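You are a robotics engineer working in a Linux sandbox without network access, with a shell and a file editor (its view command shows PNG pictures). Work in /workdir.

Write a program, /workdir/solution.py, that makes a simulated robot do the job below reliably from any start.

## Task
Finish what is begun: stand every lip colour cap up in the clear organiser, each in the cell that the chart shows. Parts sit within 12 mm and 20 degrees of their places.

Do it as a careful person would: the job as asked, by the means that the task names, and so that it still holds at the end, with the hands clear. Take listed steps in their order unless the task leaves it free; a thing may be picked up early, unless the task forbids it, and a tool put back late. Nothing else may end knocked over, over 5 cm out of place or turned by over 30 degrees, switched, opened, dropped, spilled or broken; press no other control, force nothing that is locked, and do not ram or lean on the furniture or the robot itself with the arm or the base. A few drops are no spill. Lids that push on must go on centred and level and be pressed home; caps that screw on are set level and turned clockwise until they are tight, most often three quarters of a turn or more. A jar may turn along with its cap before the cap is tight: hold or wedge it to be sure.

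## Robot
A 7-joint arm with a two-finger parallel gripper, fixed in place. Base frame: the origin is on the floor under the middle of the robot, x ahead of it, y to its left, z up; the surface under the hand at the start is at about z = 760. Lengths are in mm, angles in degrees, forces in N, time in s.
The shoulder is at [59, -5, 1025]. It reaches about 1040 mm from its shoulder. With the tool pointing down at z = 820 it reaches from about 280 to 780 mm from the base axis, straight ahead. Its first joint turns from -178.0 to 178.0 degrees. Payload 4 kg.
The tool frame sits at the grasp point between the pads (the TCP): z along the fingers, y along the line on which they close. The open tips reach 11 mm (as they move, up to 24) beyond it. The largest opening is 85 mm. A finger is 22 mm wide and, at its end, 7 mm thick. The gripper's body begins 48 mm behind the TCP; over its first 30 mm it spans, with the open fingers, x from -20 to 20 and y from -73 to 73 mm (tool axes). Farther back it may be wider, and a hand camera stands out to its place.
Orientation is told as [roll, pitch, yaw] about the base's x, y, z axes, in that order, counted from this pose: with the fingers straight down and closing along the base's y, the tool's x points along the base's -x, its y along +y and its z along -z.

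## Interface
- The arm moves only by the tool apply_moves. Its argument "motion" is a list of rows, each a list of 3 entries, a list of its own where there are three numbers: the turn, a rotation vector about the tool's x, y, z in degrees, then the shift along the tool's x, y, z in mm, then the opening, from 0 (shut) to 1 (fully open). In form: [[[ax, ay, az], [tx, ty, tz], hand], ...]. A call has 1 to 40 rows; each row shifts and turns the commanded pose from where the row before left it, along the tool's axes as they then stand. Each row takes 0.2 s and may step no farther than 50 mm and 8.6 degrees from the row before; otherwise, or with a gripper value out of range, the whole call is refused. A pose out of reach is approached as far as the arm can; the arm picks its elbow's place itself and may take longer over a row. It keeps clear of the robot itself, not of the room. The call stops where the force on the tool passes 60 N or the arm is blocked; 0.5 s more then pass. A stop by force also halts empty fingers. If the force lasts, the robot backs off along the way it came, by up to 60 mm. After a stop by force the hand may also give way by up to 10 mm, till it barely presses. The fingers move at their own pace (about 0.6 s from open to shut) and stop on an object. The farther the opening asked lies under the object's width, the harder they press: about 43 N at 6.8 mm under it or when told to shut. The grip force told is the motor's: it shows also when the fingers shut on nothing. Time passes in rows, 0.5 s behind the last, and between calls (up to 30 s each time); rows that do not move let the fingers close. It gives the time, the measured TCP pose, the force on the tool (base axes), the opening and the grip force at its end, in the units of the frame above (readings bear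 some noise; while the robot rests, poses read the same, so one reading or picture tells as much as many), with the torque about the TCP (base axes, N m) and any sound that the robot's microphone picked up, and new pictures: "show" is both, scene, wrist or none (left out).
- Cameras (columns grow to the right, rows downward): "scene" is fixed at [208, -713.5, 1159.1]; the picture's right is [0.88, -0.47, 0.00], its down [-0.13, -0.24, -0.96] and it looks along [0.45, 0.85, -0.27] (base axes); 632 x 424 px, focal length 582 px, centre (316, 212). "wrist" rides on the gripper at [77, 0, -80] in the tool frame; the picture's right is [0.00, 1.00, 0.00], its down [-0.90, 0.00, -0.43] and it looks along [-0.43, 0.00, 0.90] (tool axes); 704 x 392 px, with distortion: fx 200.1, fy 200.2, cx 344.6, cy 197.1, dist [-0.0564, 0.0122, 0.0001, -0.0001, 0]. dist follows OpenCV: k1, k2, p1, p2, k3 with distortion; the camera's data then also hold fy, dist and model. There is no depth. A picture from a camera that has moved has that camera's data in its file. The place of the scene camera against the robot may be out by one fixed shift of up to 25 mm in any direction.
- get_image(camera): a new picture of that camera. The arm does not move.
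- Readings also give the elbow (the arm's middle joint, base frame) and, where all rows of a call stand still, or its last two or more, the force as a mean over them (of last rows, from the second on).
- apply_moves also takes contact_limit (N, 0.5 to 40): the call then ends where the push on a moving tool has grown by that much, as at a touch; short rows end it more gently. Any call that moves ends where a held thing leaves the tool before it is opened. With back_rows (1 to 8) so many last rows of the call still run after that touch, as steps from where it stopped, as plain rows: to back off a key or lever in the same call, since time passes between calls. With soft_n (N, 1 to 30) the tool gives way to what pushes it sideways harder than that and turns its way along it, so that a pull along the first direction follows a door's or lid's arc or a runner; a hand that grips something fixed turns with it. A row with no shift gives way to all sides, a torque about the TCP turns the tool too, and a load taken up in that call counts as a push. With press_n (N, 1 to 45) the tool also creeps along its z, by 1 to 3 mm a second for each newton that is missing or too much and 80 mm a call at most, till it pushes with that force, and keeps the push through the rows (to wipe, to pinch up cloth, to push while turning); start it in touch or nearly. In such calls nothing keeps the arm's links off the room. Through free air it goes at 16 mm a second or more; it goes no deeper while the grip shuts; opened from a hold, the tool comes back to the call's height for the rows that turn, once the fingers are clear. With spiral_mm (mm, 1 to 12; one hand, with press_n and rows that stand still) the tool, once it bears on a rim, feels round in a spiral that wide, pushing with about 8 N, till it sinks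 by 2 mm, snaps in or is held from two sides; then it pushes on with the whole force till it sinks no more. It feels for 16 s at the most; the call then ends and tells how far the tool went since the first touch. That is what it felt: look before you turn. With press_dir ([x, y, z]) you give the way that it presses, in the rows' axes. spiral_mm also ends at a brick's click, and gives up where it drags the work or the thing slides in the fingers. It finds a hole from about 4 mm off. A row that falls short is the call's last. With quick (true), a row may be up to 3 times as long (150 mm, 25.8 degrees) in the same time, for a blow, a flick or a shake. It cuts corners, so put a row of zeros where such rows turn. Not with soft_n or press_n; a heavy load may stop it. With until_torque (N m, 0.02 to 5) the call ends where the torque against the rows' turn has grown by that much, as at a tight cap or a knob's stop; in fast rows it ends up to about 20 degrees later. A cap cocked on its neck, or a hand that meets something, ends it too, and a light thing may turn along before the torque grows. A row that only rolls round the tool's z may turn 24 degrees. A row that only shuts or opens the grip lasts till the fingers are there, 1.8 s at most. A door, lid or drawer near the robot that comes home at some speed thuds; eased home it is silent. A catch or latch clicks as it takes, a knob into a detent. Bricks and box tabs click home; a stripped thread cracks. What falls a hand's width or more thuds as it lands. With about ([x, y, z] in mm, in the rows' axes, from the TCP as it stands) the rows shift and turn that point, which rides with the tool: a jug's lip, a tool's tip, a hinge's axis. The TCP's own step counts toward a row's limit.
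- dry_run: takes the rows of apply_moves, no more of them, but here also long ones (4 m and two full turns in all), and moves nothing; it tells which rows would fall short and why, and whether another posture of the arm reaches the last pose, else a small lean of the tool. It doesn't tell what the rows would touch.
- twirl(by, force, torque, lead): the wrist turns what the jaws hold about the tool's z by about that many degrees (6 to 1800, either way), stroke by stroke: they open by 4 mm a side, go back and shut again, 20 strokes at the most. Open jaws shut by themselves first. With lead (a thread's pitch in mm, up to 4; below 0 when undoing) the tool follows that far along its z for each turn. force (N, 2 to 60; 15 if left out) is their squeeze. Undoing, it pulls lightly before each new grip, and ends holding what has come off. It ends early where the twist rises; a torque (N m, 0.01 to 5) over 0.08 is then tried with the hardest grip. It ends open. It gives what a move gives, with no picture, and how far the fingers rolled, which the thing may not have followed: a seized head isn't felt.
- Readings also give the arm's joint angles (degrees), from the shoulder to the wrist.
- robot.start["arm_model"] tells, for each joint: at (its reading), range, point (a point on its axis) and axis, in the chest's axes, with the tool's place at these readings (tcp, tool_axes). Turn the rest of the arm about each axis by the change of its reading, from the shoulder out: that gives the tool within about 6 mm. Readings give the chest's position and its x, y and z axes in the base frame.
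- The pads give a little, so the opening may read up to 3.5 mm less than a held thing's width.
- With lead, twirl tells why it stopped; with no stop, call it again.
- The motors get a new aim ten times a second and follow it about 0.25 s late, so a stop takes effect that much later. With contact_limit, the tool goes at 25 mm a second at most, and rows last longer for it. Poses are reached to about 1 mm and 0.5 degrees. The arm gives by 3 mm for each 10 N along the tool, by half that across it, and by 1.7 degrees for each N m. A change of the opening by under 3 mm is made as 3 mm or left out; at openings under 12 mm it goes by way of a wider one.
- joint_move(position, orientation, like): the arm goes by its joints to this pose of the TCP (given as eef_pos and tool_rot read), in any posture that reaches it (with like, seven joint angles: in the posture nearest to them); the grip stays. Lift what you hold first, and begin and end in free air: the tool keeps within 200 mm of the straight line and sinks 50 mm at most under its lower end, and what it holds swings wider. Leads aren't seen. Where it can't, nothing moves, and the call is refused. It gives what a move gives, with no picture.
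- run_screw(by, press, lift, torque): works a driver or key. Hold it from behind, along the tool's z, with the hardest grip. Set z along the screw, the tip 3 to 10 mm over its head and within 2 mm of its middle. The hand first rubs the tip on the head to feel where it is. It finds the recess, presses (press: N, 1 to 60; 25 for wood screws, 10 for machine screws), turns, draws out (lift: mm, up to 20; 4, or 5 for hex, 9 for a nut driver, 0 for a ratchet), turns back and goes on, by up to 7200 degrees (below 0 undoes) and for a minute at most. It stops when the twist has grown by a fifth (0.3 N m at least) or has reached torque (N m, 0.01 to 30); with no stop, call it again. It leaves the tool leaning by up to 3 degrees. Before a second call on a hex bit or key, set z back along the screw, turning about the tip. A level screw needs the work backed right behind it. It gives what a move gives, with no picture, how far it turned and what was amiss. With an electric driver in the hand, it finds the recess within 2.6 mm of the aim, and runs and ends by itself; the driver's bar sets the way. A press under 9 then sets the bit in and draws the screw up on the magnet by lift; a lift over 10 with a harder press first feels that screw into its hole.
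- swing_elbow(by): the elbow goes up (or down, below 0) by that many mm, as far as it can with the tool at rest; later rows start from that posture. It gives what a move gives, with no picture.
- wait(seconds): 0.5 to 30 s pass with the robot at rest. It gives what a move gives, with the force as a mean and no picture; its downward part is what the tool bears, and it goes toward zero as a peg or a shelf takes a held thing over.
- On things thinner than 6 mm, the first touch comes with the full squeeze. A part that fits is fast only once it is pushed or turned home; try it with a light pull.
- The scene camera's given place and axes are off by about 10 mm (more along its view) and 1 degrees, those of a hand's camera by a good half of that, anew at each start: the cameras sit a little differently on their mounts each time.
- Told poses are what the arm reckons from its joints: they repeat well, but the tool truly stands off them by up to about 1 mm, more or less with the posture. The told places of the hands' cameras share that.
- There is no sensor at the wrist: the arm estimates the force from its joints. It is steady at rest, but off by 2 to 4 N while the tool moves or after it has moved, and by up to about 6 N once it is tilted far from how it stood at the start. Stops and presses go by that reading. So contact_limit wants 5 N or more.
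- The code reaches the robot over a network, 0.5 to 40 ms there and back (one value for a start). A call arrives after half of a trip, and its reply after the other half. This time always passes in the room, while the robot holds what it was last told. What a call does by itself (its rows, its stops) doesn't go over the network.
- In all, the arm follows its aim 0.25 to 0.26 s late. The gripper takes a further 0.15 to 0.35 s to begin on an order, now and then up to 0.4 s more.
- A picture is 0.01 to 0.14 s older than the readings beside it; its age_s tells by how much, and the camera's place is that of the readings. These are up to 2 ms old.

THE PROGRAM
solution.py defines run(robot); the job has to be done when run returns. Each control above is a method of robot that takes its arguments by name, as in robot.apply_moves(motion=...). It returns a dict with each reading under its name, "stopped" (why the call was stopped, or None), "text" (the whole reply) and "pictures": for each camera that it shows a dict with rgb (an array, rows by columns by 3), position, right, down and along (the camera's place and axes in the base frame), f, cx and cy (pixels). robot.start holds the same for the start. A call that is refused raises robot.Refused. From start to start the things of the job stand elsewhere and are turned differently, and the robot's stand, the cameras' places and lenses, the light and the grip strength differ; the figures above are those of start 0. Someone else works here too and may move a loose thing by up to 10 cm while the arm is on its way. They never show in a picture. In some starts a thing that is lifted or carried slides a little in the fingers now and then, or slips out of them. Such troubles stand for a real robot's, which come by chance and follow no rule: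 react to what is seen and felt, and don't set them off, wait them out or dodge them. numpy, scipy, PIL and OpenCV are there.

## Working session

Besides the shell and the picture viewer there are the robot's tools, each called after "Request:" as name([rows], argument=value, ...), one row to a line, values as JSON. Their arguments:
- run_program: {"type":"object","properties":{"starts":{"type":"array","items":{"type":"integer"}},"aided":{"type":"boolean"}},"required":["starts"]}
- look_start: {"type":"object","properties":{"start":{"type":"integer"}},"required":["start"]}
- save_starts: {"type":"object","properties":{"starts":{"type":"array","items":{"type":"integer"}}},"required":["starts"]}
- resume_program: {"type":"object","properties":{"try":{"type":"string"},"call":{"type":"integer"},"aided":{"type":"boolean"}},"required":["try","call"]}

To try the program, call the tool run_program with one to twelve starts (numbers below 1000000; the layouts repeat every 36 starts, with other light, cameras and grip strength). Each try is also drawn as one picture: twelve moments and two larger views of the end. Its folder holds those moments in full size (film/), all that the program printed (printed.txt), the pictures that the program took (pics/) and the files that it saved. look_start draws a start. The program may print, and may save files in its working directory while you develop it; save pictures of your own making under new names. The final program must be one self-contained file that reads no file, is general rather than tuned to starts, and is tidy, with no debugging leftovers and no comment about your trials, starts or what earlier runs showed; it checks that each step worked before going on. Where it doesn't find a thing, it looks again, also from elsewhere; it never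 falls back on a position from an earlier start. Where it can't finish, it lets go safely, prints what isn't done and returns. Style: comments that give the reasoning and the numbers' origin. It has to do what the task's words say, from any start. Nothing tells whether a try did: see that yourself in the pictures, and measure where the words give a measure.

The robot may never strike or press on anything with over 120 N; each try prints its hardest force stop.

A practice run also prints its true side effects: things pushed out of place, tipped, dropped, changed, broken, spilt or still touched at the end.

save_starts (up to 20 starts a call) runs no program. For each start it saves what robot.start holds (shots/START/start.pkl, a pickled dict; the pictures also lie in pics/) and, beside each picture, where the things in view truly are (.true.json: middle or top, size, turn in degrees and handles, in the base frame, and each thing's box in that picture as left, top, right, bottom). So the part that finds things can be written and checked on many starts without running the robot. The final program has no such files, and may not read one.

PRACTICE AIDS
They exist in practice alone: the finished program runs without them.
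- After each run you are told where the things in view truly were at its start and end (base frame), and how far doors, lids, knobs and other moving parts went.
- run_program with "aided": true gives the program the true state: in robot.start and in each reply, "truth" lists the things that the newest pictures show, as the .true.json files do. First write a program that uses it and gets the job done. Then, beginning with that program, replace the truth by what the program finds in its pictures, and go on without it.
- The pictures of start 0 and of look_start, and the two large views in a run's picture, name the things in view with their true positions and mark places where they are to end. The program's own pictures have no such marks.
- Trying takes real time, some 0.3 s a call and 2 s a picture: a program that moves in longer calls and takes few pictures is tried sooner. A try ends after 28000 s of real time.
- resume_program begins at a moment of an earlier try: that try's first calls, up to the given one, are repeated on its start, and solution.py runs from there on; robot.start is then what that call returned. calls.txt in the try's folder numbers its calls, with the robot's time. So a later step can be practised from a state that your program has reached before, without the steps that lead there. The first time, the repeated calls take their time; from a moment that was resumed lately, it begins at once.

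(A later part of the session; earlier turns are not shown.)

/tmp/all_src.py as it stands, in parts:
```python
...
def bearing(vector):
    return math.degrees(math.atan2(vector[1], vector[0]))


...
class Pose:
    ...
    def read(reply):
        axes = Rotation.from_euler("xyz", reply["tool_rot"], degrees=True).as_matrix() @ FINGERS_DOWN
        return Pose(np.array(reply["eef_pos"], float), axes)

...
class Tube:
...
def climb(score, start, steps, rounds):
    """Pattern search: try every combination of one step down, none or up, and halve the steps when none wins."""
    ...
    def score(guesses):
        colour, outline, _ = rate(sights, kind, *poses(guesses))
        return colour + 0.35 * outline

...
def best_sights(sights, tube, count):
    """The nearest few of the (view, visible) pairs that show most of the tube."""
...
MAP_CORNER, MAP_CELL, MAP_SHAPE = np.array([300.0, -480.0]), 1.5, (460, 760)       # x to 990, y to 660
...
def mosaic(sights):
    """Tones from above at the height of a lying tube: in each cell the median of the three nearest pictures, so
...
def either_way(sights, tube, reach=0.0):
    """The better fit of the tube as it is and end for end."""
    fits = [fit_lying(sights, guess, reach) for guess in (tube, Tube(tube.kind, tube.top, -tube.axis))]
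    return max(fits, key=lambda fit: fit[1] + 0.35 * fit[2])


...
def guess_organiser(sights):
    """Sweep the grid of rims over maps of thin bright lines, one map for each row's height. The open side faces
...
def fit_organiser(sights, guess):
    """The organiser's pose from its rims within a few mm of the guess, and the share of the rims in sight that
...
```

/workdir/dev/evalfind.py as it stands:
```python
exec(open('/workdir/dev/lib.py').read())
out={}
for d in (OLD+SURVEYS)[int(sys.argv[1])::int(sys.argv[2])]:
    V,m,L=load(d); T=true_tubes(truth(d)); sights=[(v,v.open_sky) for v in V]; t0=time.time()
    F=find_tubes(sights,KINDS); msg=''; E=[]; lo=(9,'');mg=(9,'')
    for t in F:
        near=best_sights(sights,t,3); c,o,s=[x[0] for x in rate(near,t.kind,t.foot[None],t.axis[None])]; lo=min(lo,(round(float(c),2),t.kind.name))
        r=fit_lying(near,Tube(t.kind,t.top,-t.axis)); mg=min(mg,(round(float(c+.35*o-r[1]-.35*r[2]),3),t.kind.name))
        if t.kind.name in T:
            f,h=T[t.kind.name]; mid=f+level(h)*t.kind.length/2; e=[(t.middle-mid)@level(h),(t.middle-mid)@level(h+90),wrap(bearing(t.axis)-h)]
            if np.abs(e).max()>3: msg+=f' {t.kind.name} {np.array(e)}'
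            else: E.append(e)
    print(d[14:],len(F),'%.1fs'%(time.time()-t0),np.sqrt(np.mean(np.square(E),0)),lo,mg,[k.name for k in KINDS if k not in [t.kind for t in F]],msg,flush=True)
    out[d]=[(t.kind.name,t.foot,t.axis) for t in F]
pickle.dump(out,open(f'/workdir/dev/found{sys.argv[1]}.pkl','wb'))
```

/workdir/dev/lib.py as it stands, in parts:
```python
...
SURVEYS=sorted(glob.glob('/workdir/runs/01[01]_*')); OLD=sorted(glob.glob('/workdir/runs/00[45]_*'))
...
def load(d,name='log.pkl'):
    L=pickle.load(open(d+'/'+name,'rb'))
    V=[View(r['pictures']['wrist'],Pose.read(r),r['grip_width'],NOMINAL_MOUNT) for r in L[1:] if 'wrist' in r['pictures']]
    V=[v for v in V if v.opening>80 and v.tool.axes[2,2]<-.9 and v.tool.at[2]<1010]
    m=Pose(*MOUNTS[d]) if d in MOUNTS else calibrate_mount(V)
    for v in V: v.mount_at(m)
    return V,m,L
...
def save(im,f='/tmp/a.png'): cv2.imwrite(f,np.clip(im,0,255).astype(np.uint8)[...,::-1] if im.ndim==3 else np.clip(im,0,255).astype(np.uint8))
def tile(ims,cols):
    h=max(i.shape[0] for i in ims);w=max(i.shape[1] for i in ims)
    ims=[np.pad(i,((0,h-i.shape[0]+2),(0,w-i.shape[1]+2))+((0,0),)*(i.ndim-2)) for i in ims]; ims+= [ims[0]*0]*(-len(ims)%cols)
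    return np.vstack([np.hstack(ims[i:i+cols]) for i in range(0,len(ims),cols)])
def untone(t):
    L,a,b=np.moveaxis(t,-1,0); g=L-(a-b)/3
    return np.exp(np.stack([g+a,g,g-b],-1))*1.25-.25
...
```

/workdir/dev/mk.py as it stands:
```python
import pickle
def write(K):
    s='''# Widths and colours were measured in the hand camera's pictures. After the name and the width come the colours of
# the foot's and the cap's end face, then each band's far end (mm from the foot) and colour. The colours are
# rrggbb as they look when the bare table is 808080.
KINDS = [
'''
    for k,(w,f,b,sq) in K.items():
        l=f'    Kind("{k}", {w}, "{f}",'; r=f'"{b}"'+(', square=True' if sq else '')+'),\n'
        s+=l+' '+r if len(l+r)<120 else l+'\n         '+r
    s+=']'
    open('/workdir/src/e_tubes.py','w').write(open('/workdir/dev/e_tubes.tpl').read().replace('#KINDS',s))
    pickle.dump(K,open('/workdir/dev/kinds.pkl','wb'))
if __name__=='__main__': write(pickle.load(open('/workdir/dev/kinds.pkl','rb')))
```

View /tmp/a.png

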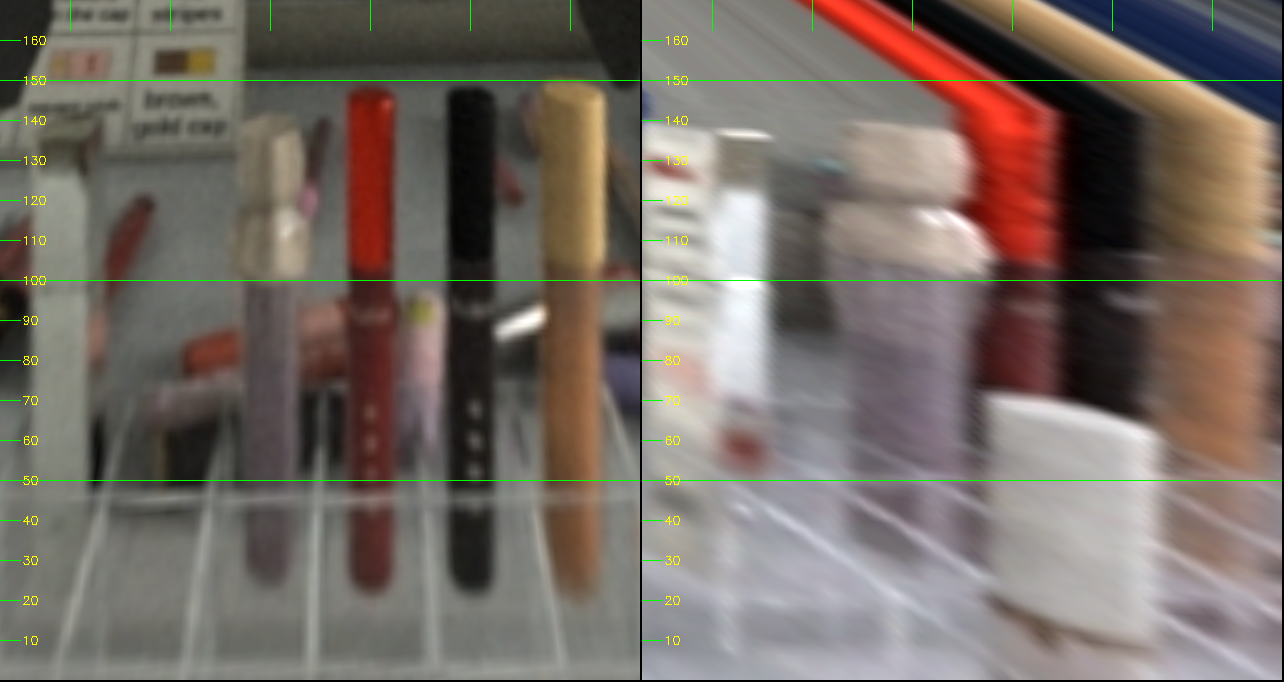

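```bash
cd /workdir; cat dev/exp_base.py | head -60; ls runs/008_start19; cut -c1-220 runs/008_start19/trace.txt | head -60; python - <<'E'
import pickle
L=pickle.load(open('runs/008_start19/log.pkl','rb'))
print([k for k in L[3]])
for r in L:
    if r.get('stopped'): print(repr(r['stopped'])); 
print(L[3]['text'])
E
```

```text
import numpy as np, pickle, math, time
from scipy.spatial.transform import Rotation as Rot
R0=np.diag([-1.,1,-1])
def pose(r): return np.array(r['eef_pos'],float), Rot.from_euler('xyz',r['tool_rot'],degrees=True).as_matrix()@R0
def ori(yaw,pitch=0,roll=0): return Rot.from_euler('xyz',[roll,pitch,yaw],degrees=True).as_matrix()@R0
class X:
    def __init__(s,robot):
        s.r=robot; s.last=robot.start; s.log=[robot.start]; s.hand=1.0; s.t0=time.time(); s.ypr=np.array([0.,0,0])
    def rec(s,r,tag=''):
        s.last=r; s.log.append(r)
        print(len(s.log)-1,tag,'wall %.1f'%(time.time()-s.t0),'clock',r['clock'],r['eef_pos'],r['tool_rot'],'F',r['wrist_force'],'w',r['grip_width'],r['gripper_force'],'J',r['joint angles'],'STOP',r['stopped'],file=open('trace.txt','a'))
        return r
    def go(s,p1,ypr=None,hand=None,show='wrist',step=45,still=1,**kw):
        p,R=pose(s.last); p1=np.array(p1,float)
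        ypr=s.ypr if ypr is None else np.array((list(ypr)+[0,0])[:3],float)
        if hand is not None: s.hand=hand
        n=int(max(1,math.ceil(np.linalg.norm(p1-p)/step),math.ceil(np.linalg.norm(ypr-s.ypr)/7.5)))
        rows=[];Rc=R
        for i in range(n):
            Rn=ori(*(s.ypr+(ypr-s.ypr)*(i+1)/n))
            rows.append([Rot.from_matrix(Rc.T@Rn).as_rotvec(degrees=True).tolist(),(Rc.T@(p1-p)/n).tolist(),s.hand]);Rc=Rn
        rows+=[[[0,0,0],[0,0,0],s.hand]]*still
        s.ypr=ypr
        while len(rows)>40:
            s.rec(s.r.apply_moves(motion=rows[:40],**kw)); rows=rows[40:]
        if show: kw['show']=show
        return s.rec(s.r.apply_moves(motion=rows,**kw),str(p1.round(1))+str(ypr))
    def save(s): pickle.dump(s.log,open('log.pkl','wb'))
calls.txt
film
film.png
log.pkl
pics
printed.txt
solution.py
trace.txt
1 [ 600.    0. 1020.][0. 0. 0.] wall 1.4 clock 2.7 [600.5, 0.2, 1020.4] [0.0, 0.1, 0.0] F [-0.2, -2.2, 0.2] w 85.1 0.1 J [-6.4, 33.9, -12.1, 65.0, 6.8, 81.8, 175.4] STOP None
2 [667.7 183.4 950. ][-189.    0.    0.] wall 4.3 clock 8.8 [667.6, 183.8, 950.6] [-0.1, -0.1, 170.8] F [1.9, -1.4, 0.8] w 20.0 0.2 J [26.7, 51.2, 28.4, 47.2, -22.0, 85.7, -15.4] STOP None
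3 [667.7 183.4 810.4][-189.    0.    0.] wall 7.5 clock 10.3 [668.3, 183.5, 810.0] [0.2, 0.3, 171.3] F [1.2, -2.0, 0.7] w 20.0 0.0 J [27.6, 57.9, 25.5, 59.9, -23.2, 66.5, -12.4] STOP None
4 [667.7 183.4 785.4][-189.    0.    0.] wall 8.6 clock 12.1 [668.4, 183.9, 789.3] [-0.1, 0.1, 170.9] F [-0.7, 0.2, 6.0] w 20.7 0.1 J [27.2, 59.4, 24.9, 60.5, -23.8, 64.4, -12.3] STOP None
5 [668.4 183.9 789.3][-189.    0.    0.] wall 10.9 clock 13.4 [668.9, 185.4, 790.1] [-0.1, 0.1, 171.0] F [-0.1, 0.7, 7.7] w 15.6 14.8 J [27.3, 59.5, 24.9, 60.2, -23.7, 64.6, -12.5] STOP None
6 [667.7 183.4 855.4][-189.    0.    0.] wall 13.7 clock 14.6 [667.1, 180.9, 850.7] [0.2, -0.2, 170.9] F [1.7, -2.2, -1.9] w 15.6 15.1 J [27.7, 55.5, 27.1, 57.5, -23.1, 72.0, -12.9] STOP None
7 [520.  183.4 880. ][-189.    0.    0.] wall 15.8 clock 16.1 [519.4, 183.7, 879.8] [-0.1, 0.0, 171.3] F [1.1, -1.5, -0.2] w 15.6 15.3 J [39.7, 36.4, 29.0, 91.8, -20.2, 57.1, -13.0] STOP None
8 [520. 250. 880.][-189.    0.    0.] wall 17.1 clock 17.3 [520.5, 249.2, 880.3] [-0.1, 0.0, 170.8] F [0.2, -1.3, -1.1] w 15.6 14.8 J [44.9, 39.5, 28.3, 85.3, -20.5, 60.3, -21.0] STOP None
9 [590.  350.  845.7][-180.    0.    0.] wall 18.8 clock 18.6 [589.6, 350.4, 845.2] [0.2, -0.1, 179.8] F [-0.3, -2.0, -0.8] w 15.6 15.3 J [43.3, 55.6, 24.1, 57.3, -20.8, 70.9, -22.1] STOP None
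10 [590.  350.  793.7][-180.    0.    0.] wall 20.1 clock 19.8 [590.4, 350.3, 793.8] [0.0, 0.2, -179.8] F [0.3, -1.5, 0.6] w 15.6 14.9 J [43.7, 59.0, 24.3, 60.5, -22.9, 64.6, -20.2] STOP None
11 [590.  350.  785.7][-180.    0.    0.] wall 21.8 clock 20.8 [590.5, 350.1, 790.1] [-0.1, 0.2, -179.7] F [1.4, -1.0, 6.0] w 15.6 14.7 J [43.6, 59.2, 24.1, 60.7, -22.9, 64.1, -20.0] STOP None
12 [590.5 350.1 790.1][-180.    0.    0.] wall 23.1 clock 22.6 [590.1, 350.3, 786.3] [0.0, -0.6, 179.8] F [0.3, -0.5, 0.1] w 28.1 0.1 J [43.2, 60.0, 23.9, 59.7, -23.1, 65.1, -20.5] STOP None
13 [590.  350.  835.7][-180.    0.    0.] wall 24.7 clock 23.7 [589.6, 349.0, 835.4] [0.0, 0.1, 179.7] F [1.0, -1.2, -1.3] w 28.1 0.1 J [43.6, 56.0, 24.6, 58.7, -21.6, 69.2, -21.5] STOP None
14 [546.  350.  851.1][-180.   62.    0.] wall 25.9 clock 26.2 [545.9, 350.7, 850.8] [-0.3, 62.0, -179.9] F [1.2, -0.3, 1.2] w 28.1 0.0 J [96.6, 67.0, 60.2, 115.6, -28.5, -11.2, -45.6] STOP None
15 [546.  350.  801.1][-180.   62.    0.] wall 28.3 clock 27.4 [546.5, 349.1, 801.2] [-0.2, 62.0, 179.7] F [2.4, 1.3, 1.7] w 28.1 0.1 J [95.3, 73.5, 56.7, 114.1, -31.9, -13.8, -48.2] STOP None
16 [546.  350.  781.1][-180.   62.    0.] wall 29.2 clock 28.9 [546.0, 350.6, 781.0] [0.5, 62.3, -179.7] F [0.8, 0.9, 0.2] w 28.1 0.0 J [94.9, 76.0, 54.9, 112.9, -37.0, -14.8, -45.2] STOP None
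17 [546.  350.6 781. ][-180.   62.    0.] wall 31.7 clock 30.3 [546.0, 350.5, 781.0] [-0.3, 61.9, 179.6] F [0.8, 1.8, 0.2] w 16.1 13.7 J [94.5, 75.4, 54.4, 113.1, -36.6, -15.1, -45.3] STOP None
18 [546.  350.5 841. ][-180.   62.    0.] wall 34.0 clock 31.4 [545.8, 350.2, 841.4] [0.4, 61.8, -179.4] F [1.7, -0.4, -1.2] w 16.1 14.5 J [95.9, 67.5, 58.6, 115.3, -33.2, -11.9, -41.2] STOP None
19 [520. 250. 950.][-180.   20.    0.] wall 35.9 clock 33.4 [519.6, 250.4, 950.0] [-0.1, 20.2, -179.9] F [0.7, 0.2, -0.7] w 16.1 13.5 J [61.1, 26.1, 37.3, 100.3, -9.1, 40.6, -23.1] STOP None
20 [560. 100. 960.][  0. -28.   0.] wall 41.7 clock 39.1 [560.0, 99.5, 960.7] [-0.4, -28.2, 0.0] F [1.0, 1.0, -0.8] w 16.1 14.1 J [10.1, 17.0, -7.2, 111.3, 23.3, 26.5, 144.8] STOP None
21 [673.   26.7 907. ][ -1.2 -28.    0. ] wall 45.9 clock 40.9 [672.8, 27.1, 905.4] [0.2, -27.7, -1.3] F [1.0, -0.5, -0.7] w 16.1 13.7 J [-4.2, 33.4, -11.6, 96.4, 21.1, 24.4, 157.6] STOP None
22 [673.   26.7 906. ][ -1.2 -28.    0. ] wall 47.1 clock 42.0 [672.7, 27.4, 905.6] [-0.2, -28.0, -1.1] F [1.6, -0.3, 0.0] w 16.1 13.8 J [-3.5, 33.2, -10.8, 96.8, 21.5, 23.8, 157.0] STOP None
23 [673.   26.7 842. ][ -1.2 -28.    0. ] wall 52.2 clock 45.2 [673.4, 27.1, 854.1] [0.2, -28.5, -1.2] F [0.7, -1.4, 0.8] w 16.1 14.0 J [-1.2, 37.8, -7.0, 100.2, 24.6, 14.9, 153.3] STOP stopped in row 2: the force on the
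24 [673.4  27.1 855.1][ -1.2 -28.    0. ] wall 53.4 clock 46.2 [673.1, 26.1, 854.8] [0.3, -27.8, -1.3] F [1.0, -0.1, 0.4] w 16.1 14.0 J [-2.0, 37.9, -8.0, 99.5, 24.4, 16.4, 153.9] STOP None
25 [673.1  26.1 854.8][ -1.2 -28.    0. ] wall 55.5 clock 47.5 [673.1, 26.2, 854.9] [-0.1, -27.4, -1.1] F [0.2, -0.3, 0.9] w 22.1 0.1 J [-1.8, 37.9, -8.0, 99.1, 24.4, 17.2, 153.9] STOP None
26 [650.1  26.7 899.3][ -1.2 -28.    0. ] wall 58.3 clock 49.2 [649.5, 27.1, 898.9] [-0.1, -28.1, -1.1] F [1.2, 0.4, -0.9] w 22.1 0.1 J [-3.5, 31.4, -10.6, 102.0, 23.9, 20.4, 154.2] STOP None
27 [520. 100. 980.][0. 0. 0.] wall 60.6 clock 51.0 [520.0, 100.8, 980.0] [0.0, -0.5, -0.2] F [1.8, 0.1, -1.5] w 22.1 0.0 J [-0.9, 26.4, -20.0, 86.5, 9.6, 68.4, 159.1] STOP None
28 [670.7 164.3 950. ][-188.    0.    0.] wall 63.7 clock 56.9 [670.3, 163.9, 947.3] [0.0, -0.5, 172.3] F [-0.5, -0.7, 0.5] w 16.1 0.1 J [23.5, 50.7, 23.9, 47.8, -18.5, 84.9, -13.7] STOP None
29 [670.7 164.3 810.4][-188.    0.    0.] wall 66.4 clock 58.5 [671.5, 164.2, 810.3] [-0.1, 0.2, 171.8] F [1.1, -1.1, 0.5] w 16.1 0.0 J [24.9, 57.3, 23.4, 60.7, -21.4, 65.7, -10.9] STOP None
30 [670.7 164.3 785.4][-188.    0.    0.] wall 68.1 clock 60.4 [670.8, 163.6, 793.6] [0.0, 0.2, 171.8] F [-0.1, -1.3, -0.1] w 16.3 0.1 J [24.8, 58.3, 22.9, 61.6, -21.6, 63.6, -10.6] STOP stopped in row 2: the force on th
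31 [670.8 163.6 793.6][-188.    0.    0.] wall 70.7 clock 61.7 [671.0, 163.2, 794.9] [0.0, 0.3, 171.8] F [0.7, -3.3, 1.8] w 4.8 0.8 J [24.8, 58.2, 22.9, 61.5, -21.5, 63.8, -10.7] STOP None
32 [670.7 164.3 855.4][-188.    0.    0.] wall 73.0 clock 62.9 [670.7, 164.3, 854.2] [0.1, 0.0, 172.3] F [0.3, -0.8, -0.8] w 4.4 0.0 J [24.6, 54.5, 23.3, 57.7, -19.8, 71.2, -11.7] STOP None
33 [520.  164.3 880. ][-188.    0.    0.] wall 74.5 clock 64.4 [519.3, 164.9, 879.9] [-0.2, 0.1, 171.7] F [1.6, -0.7, -0.6] w 4.4 0.0 J [35.7, 35.0, 25.4, 93.2, -17.5, 55.6, -12.7] STOP None
34 [520. 250. 880.][-188.    0.    0.] wall 75.3 clock 65.5 [520.5, 251.1, 879.5] [0.3, -0.3, 172.2] F [-0.1, -1.5, 0.2] w 4.4 0.0 J [42.8, 39.4, 24.4, 84.5, -17.4, 60.3, -22.4] STOP None
35 [590.  350.  845.7][-180.    0.    0.] wall 76.3 clock 66.9 [590.0, 349.5, 846.5] [-0.1, 0.1, 179.9] F [-0.2, -0.8, -1.2] w 4.4 0.3 J [41.9, 55.0, 20.8, 57.6, -18.1, 70.1, -23.4] STOP None
36 [590.  350.  793.7][-180.    0.    0.] wall 77.2 clock 68.0 [590.1, 349.8, 794.2] [-0.1, 0.1, 179.8] F [-0.5, -1.3, -0.8] w 4.4 0.1 J [41.7, 58.4, 19.8, 60.4, -18.8, 63.9, -22.8] STOP None
37 [590.  350.  785.7][-180.    0.    0.] wall 78.4 clock 69.1 [590.1, 349.9, 784.7] [-0.1, 0.0, -179.7] F [0.1, -1.2, 0.5] w 4.4 0.1 J [42.3, 59.3, 21.0, 60.8, -20.3, 63.1, -21.4] STOP None
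38 [590.1 349.9 784.7][-180.    0.    0.] wall 79.1 clock 70.4 [589.8, 349.9, 785.4] [0.1, -0.2, 179.9] F [0.0, -2.1, -1.0] w 24.4 0.0 J [42.3, 59.5, 21.1, 60.2, -20.2, 63.8, -21.9] STOP None
39 [590.  350.  835.7][-180.    0.    0.] wall 80.6 clock 71.6 [590.4, 350.3, 835.5] [-0.1, 0.0, 179.9] F [0.8, -1.0, -1.0] w 24.4 0.1 J [42.2, 55.8, 21.5, 58.1, -19.0, 69.1, -22.8] STOP None
40 [536.3 350.  851.1][-180.   62.    0.] wall 81.9 clock 74.1 [535.9, 350.1, 850.8] [0.3, 62.2, -179.5] F [2.3, 0.1, 0.5] w 24.4 0.0 J [98.6, 67.8, 61.4, 116.5, -27.6, -10.3, -47.7] STOP None
41 [536.3 350.  801.1][-180.   62.    0.] wall 84.3 clock 75.3 [536.9, 349.7, 800.4] [-0.3, 62.0, 179.6] F [1.2, 0.3, 0.6] w 24.4 0.1 J [97.0, 74.1, 57.4, 114.9, -31.0, -13.2, -50.4] STOP None
42 [536.3 350.  781.1][-180.   62.    0.] wall 85.2 clock 76.8 [536.0, 350.2, 781.8] [-0.3, 62.0, 179.6] F [0.8, 0.9, 1.3] w 24.4 0.1 J [96.8, 76.5, 56.2, 114.2, -32.3, -13.9, -51.3] STOP None
43 [536.  350.2 781.8][-180.   62.    0.] wall 87.6 clock 78.1 [535.8, 350.5, 781.7] [0.3, 61.8, -179.5] F [0.5, 0.4, 0.6] w 5.3 0.1 J [96.6, 76.2, 55.9, 114.3, -31.7, -14.2, -51.1] STOP None
44 [535.8 350.5 841.7][-180.   62.    0.] wall 89.7 clock 79.3 [535.9, 349.9, 842.1] [0.2, 61.9, 180.0] F [1.3, 2.1, 0.9] w 5.3 0.0 J [98.3, 68.7, 60.7, 116.1, -29.1, -10.2, -47.3] STOP None
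45 [520. 250. 950.][-180.   20.    0.] wall 91.6 clock 81.2 [520.7, 250.3, 950.3] [0.2, 20.3, -179.7] F [0.9, -1.2, -0.6] w 5.3 0.1 J [60.3, 26.0, 35.8, 100.0, -7.5, 40.6, -24.4] STOP None
46 [560. 100. 960.][  0. -28.   0.] wall 95.9 clock 87.0 [559.1, 99.9, 959.6] [0.3, -28.0, -0.3] F [0.7, 0.0, -0.7] w 5.3 0.0 J [7.5, 17.2, -10.1, 111.4, 24.1, 26.5, 144.1] STOP None
47 [695.7  25.7 936.3][ -1.2 -28.    0. ] wall 100.1 clock 88.7 [695.9, 25.8, 935.6] [-0.3, -27.9, -1.1] F [0.6, -0.6, -1.8] w 5.3 0.0 J [-4.7, 33.6, -12.6, 89.6, 19.3, 30.8, 160.3] STOP None
48 [695.7  25.7 935.3][ -1.2 -28.    0. ] wall 101.0 clock 89.9 [695.7, 25.9, 935.8] [-0.3, -27.9, -1.1] F [0.8, -0.7, -1.8] w 5.3 0.0 J [-4.6, 33.5, -12.6, 89.7, 19.3, 30.8, 160.3] STOP None
49 [695.7  25.7 861.3][ -1.2 -28.    0. ] wall 106.8 clock 93.6 [695.4, 26.6, 859.9] [0.5, -27.9, -1.1] F [0.2, -0.4, 1.7] w 5.3 0.1 J [-4.0, 39.8, -10.9, 94.5, 25.1, 19.9, 154.6] STOP None
50 [695.4  26.6 860.9][ -1.2 -28.    0. ] wall 108.2 clock 94.5 [695.7, 26.1, 862.0] [0.1, -28.3, -1.4] F [1.3, -0.5, -0.8] w 5.3 0.0 J [-2.9, 39.4, -9.8, 94.8, 25.4, 19.5, 153.6] STOP None
51 [695.7  26.1 862. ][ -1.2 -28.    0. ] wall 110.7 clock 95.9 [695.7, 26.1, 862.0] [-0.3, -27.9, -1.2] F [-0.6, -0.5, -0.4] w 19.1 0.0 J [-2.7, 39.5, -9.7, 94.3, 25.4, 20.4, 153.6] STOP None
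52 [672.3  26.9 906.2][ -1.2 -28.    0. ] wall 113.4 clock 97.6 [672.2, 27.5, 906.1] [0.0, -28.2, -0.9] F [1.4, -1.5, -0.5] w 19.1 0.1 J [-5.5, 33.4, -13.5, 97.0, 24.4, 23.8, 155.0] STOP None
53 [520. 100. 980.][0. 0. 0.] wall 115.9 clock 99.4 [520.3, 99.5, 980.2] [0.2, 0.0, -0.3] F [0.5, -1.2, -0.5] w 19.1 0.1 J [-3.1, 27.2, -23.0, 85.9, 10.8, 69.1, 158.2] STOP None
54 [532.6 -96.1 950. ][-97.   0.   0.] wall 118.1 clock 102.7 [534.1, -96.2, 950.5] [-0.4, -0.2, -97.0] F [0.3, -0.3, 0.1] w 25.3 0.1 J [-10.7, 28.6, 1.2, 86.7, -0.4, 65.1, 94.9] STOP None
55 [532.6 -96.1 810.3][-97.   0.   0.] wall 120.8 clock 104.3 [532.5, -96.2, 811.0] [-0.1, 0.2, -97.0] F [0.4, 0.0, -0.3] w 25.3 0.1 J [-10.7, 39.4, 1.6, 97.4, -1.7, 43.3, 96.3] STOP None
56 [532.6 -96.1 785.3][-97.   0.   0.] wall 122.4 clock 106.1 [532.8, -95.9, 785.0] [0.3, -0.1, -97.0] F [0.1, -1.7, 1.6] w 24.8 0.0 J [-10.5, 41.9, 1.6, 98.8, -1.5, 39.0, 95.9] STOP None
57 [532.8 -95.9 785. ][-97.   0.   0.] wall 124.9 clock 107.4 [532.7, -95.5, 785.2] [0.1, 0.1, -97.0] F [1.7, -0.3, 0.9] w 16.8 16.5 J [-10.7, 42.0, 1.4, 98.5, -1.6, 39.4, 96.0] STOP None
58 [532.6 -96.1 855.3][-97.   0.   0.] wall 127.4 clock 108.5 [532.8, -96.2, 855.6] [-0.1, 0.0, -96.9] F [0.7, -1.8, -0.3] w 16.8 16.4 J [-9.9, 35.2, 2.7, 95.0, -2.0, 49.9, 96.5] STOP None
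59 [520.  -96.1 880. ][-97.   0.   0.] wall 128.4 clock 109.5 [519.9, -95.7, 879.6] [-0.2, 0.0, -96.9] F [1.0, -0.3, 0.0] w 16.8 16.6 J [-10.2, 31.9, 2.6, 96.0, -1.7, 52.3, 96.5] STOP None
60 [520. 250. 880.][-97.   0.   0.] wall 131.2 clock 112.6 [520.5, 249.3, 879.2] [0.2, -0.2, -97.0] F [-0.3, -2.2, -2.0] w 16.8 16.3 J [29.2, 37.8, 1.3, 84.6, -0.6, 57.6, 55.1] STOP None
['stopped', 'text', 'clock', 'eef_pos', 'tool_rot', 'wrist_force', 'ft_torque', 'grip_width', 'gripper_force', 'joint angles', 'elbow', "joints allow a turn about the tool's z of", 'chest position', 'chest axes', 'truth', 'pictures']
"stopped in row 2: the force on the tool changed by as much as was asked; the commanded pose now lies on the row's line, as far along as the tool got"
"stopped in row 2: the force on the tool changed by as much as was asked; the commanded pose now lies on the row's line, as far along as the tool got"
clock: 10.3
eef_pos: [668.3, 183.5, 810.0]
tool_rot: [0.2, 0.3, 171.3]
wrist_force: [1.2, -2.0, 0.7]
ft_torque: [0.22, 0.38, 0.17]
grip_width: 20.0
gripper_force: 0.0
joint angles: [27.6, 57.9, 25.5, 59.9, -23.2, 66.5, -12.4]
elbow: [379.9, 160.0, 1245.9]
joints allow a turn about the tool's z of: [180.0, -220.0]
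chest position: [0.1, 0.1, 1024.8]
chest axes: [[1.0, 0.0, 0.0], [0.0, 1.0, 0.0], [0.0, 0.0, 1.0]]
```

```bash
cd /workdir; python - <<'E'
s=open('dev/e_tubes.tpl').read()
s=s.replace('''    count = int(reach / 3)
    shifts = 3.0 * np.arange(-count, count + 1)
    guesses = np.array(list(itertools.product(shifts, shifts, (-5, 0, 5) if count else (0,))))
    best = climb(score, guesses[score(guesses).argmax()], (2, 1.6, 2), rounds)
''','''    count = int(reach / 1.5)
    shifts = 1.5 * np.arange(-count, count + 1)
    guesses = np.array(list(itertools.product(shifts[count % 2::2], shifts, (-6, -3, 0, 3, 6) if count else (0,))))
    best = climb(score, guesses[score(guesses).argmax()], (1.6, 1.2, 1.6), rounds)
''')
s=s.replace('''        worth = colour + 0.35 * min(outline, 0.9) - 0.75
        if worth > 0 and share > 0.8:
''','''        # A print on the chart can pass for a tube in one picture, but not in three from different places.
        worth = colour + 0.35 * min(outline, 0.9) - 0.75 - 0.2 * max(0, 2.6 - share)
        if worth > 0:
''')
s=s.replace('''    #DBG
    return [tube for tube, taken in zip(options, chosen) if taken > 0.5]''','''    return [either_way(best_sights(sights, tube, 3), tube, 4.5)[0] for tube in itertools.compress(options, chosen > 0.5)]''')
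open('dev/e_tubes.tpl','w').write(s)
E
python dev/mk.py; export OMP_NUM_THREADS=1; python dev/evalfind.py 0 2 > /tmp/o0 & python dev/evalfind.py 1 2; wait; cat /tmp/o0
```

```text
004_start4 19 13.3s [0.82 0.76 0.71] (0.75, 'short, black cap') (0.063, 'slim white, crusted') [] 
005_start18 19 13.7s [0.56 1.03 1.01] (0.76, 'long, black cap') (0.064, 'slim white, crusted') [] 
005_start20 19 13.5s [0.45 0.93 0.69] (0.82, 'long, black cap') (0.075, 'slim white, crusted') []  cream, crusted [0.25 4.64 0.2 ]
005_start6 19 12.9s [0.46 0.68 0.54] (0.77, 'long, all pink') (0.037, 'black lipstick') [] 
011_start38 19 13.5s [0.55 0.73 0.67] (0.79, 'short, black cap') (0.019, 'cream, crusted') []  cream, crusted [-208.98  -59.49   99.  ]
011_start47 19 13.8s [0.45 0.99 0.82] (0.77, 'short, black cap') (0.073, 'slim white, crusted') [] 
011_start51 19 13.5s [0.85 0.93 0.54] (0.79, 'dark red, grey cap') (0.072, 'slim white, crusted') [] 
011_start66 19 12.8s [0.93 1.18 0.9 ] (0.73, 'brown, gold cap') (0.068, 'slim white, crusted') [] 
011_start70 19 14.1s [0.39 0.67 0.56] (0.69, 'brown, gold cap') (0.04, 'cream, crusted') []  cream, crusted [-209.41 -212.07   99.4 ]
004_start0 19 13.6s [0.34 0.71 0.85] (0.83, 'short, black cap') (0.042, 'black lipstick') [] 
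005_start1 19 14.7s [0.47 0.55 0.49] (0.8, 'long, black cap') (0.077, 'slim white, crusted') []  short, black cap [-0.06 -3.18  0.2 ]
005_start19 19 13.7s [0.8  1.07 0.86] (0.77, 'short, black cap') (0.067, 'slim white, crusted') [] 
005_start26 19 12.1s [0.54 0.88 1.15] (0.53, 'brown, gold cap') (0.024, 'cream, crusted') []  cream, crusted [-215.49 -195.66  -84.4 ]
010_start13 19 12.9s [0.65 0.91 0.98] (0.72, 'brown, gold cap') (0.01, 'cream, crusted') []  cream, crusted [-215.69 -187.75  -81.8 ]
011_start43 19 14.3s [0.86 1.29 0.5 ] (0.67, 'brown, gold cap') (0.08, 'slim white, crusted') []  peach, lemon [-1.47 -3.42 -1.4 ]
011_start50 19 14.2s [0.42 0.57 0.81] (0.79, 'long, black cap') (0.058, 'slim white, crusted') [] 
011_start64 19 13.5s [0.51 0.76 0.76] (0.73, 'brown, gold cap') (0.07, 'black lipstick') [] 
011_start69 19 14.2s [0.97 0.83 0.75] (0.74, 'short, black cap') (0.007, 'cream, crusted') []  cream, crusted [-421.63   -5.88   60.2 ]
011_start72 19 14.0s [0.79 1.18 0.79] (0.76, 'dark red, grey cap') (0.033, 'black lipstick') [] 
```

```bash
cd /workdir; cat > /tmp/b.py <<'E'
exec(open('/workdir/dev/lib.py').read())
out={}
for d in OLD+SURVEYS:
    V,m,L=load(d); s=[(v,v.open_sky) for v in V]
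    o,q=fit_organiser(s,guess_organiser(s))
    out[d]=(mosaic(s),o.at,bearing(o.axes[:,0]))
pickle.dump(out,open('/tmp/mos.pkl','wb'))
E
python /tmp/b.py; cat > /tmp/b2.py <<'E'
exec(open('/workdir/dev/lib.py').read())
M=pickle.load(open('/tmp/mos.pkl','rb')); ims=[]
def disc(mm): n=2*round(mm/MAP_CELL/2)+1; return cv2.getStructuringElement(cv2.MORPH_ELLIPSE,(n,n))
for d,(t,at,h) in M.items():
    b=cv2.GaussianBlur(t,(0,0),1.2); slope=np.hypot(*np.gradient(b[...,0]))
    bare=(abs(b)<[.3,.025,.025]).all(-1)&(slope<.012)&t.any(-1)
    mat=(b[...,1]<-.08)&(b[...,2]>.28)
    op=cv2.morphologyEx(bare.astype(np.uint8),cv2.MORPH_OPEN,disc(18))
    n,lab,st,_=cv2.connectedComponentsWithStats(op); main=lab==1+st[1:,4].argmax()
    im=(untone(t)*150).clip(0,255); im[main]*=[.6,.6,1.3]; im[mat]=[255,255,0]; im[(op>0)&~main]*=[1.3,.6,.6]
    ims.append(cv2.resize(im[::-1,::-1].astype(np.float32),None,fx=.5,fy=.5,interpolation=cv2.INTER_AREA))
save(tile(ims,4))
E
python /tmp/b2.py
```

```text
(no output)
```

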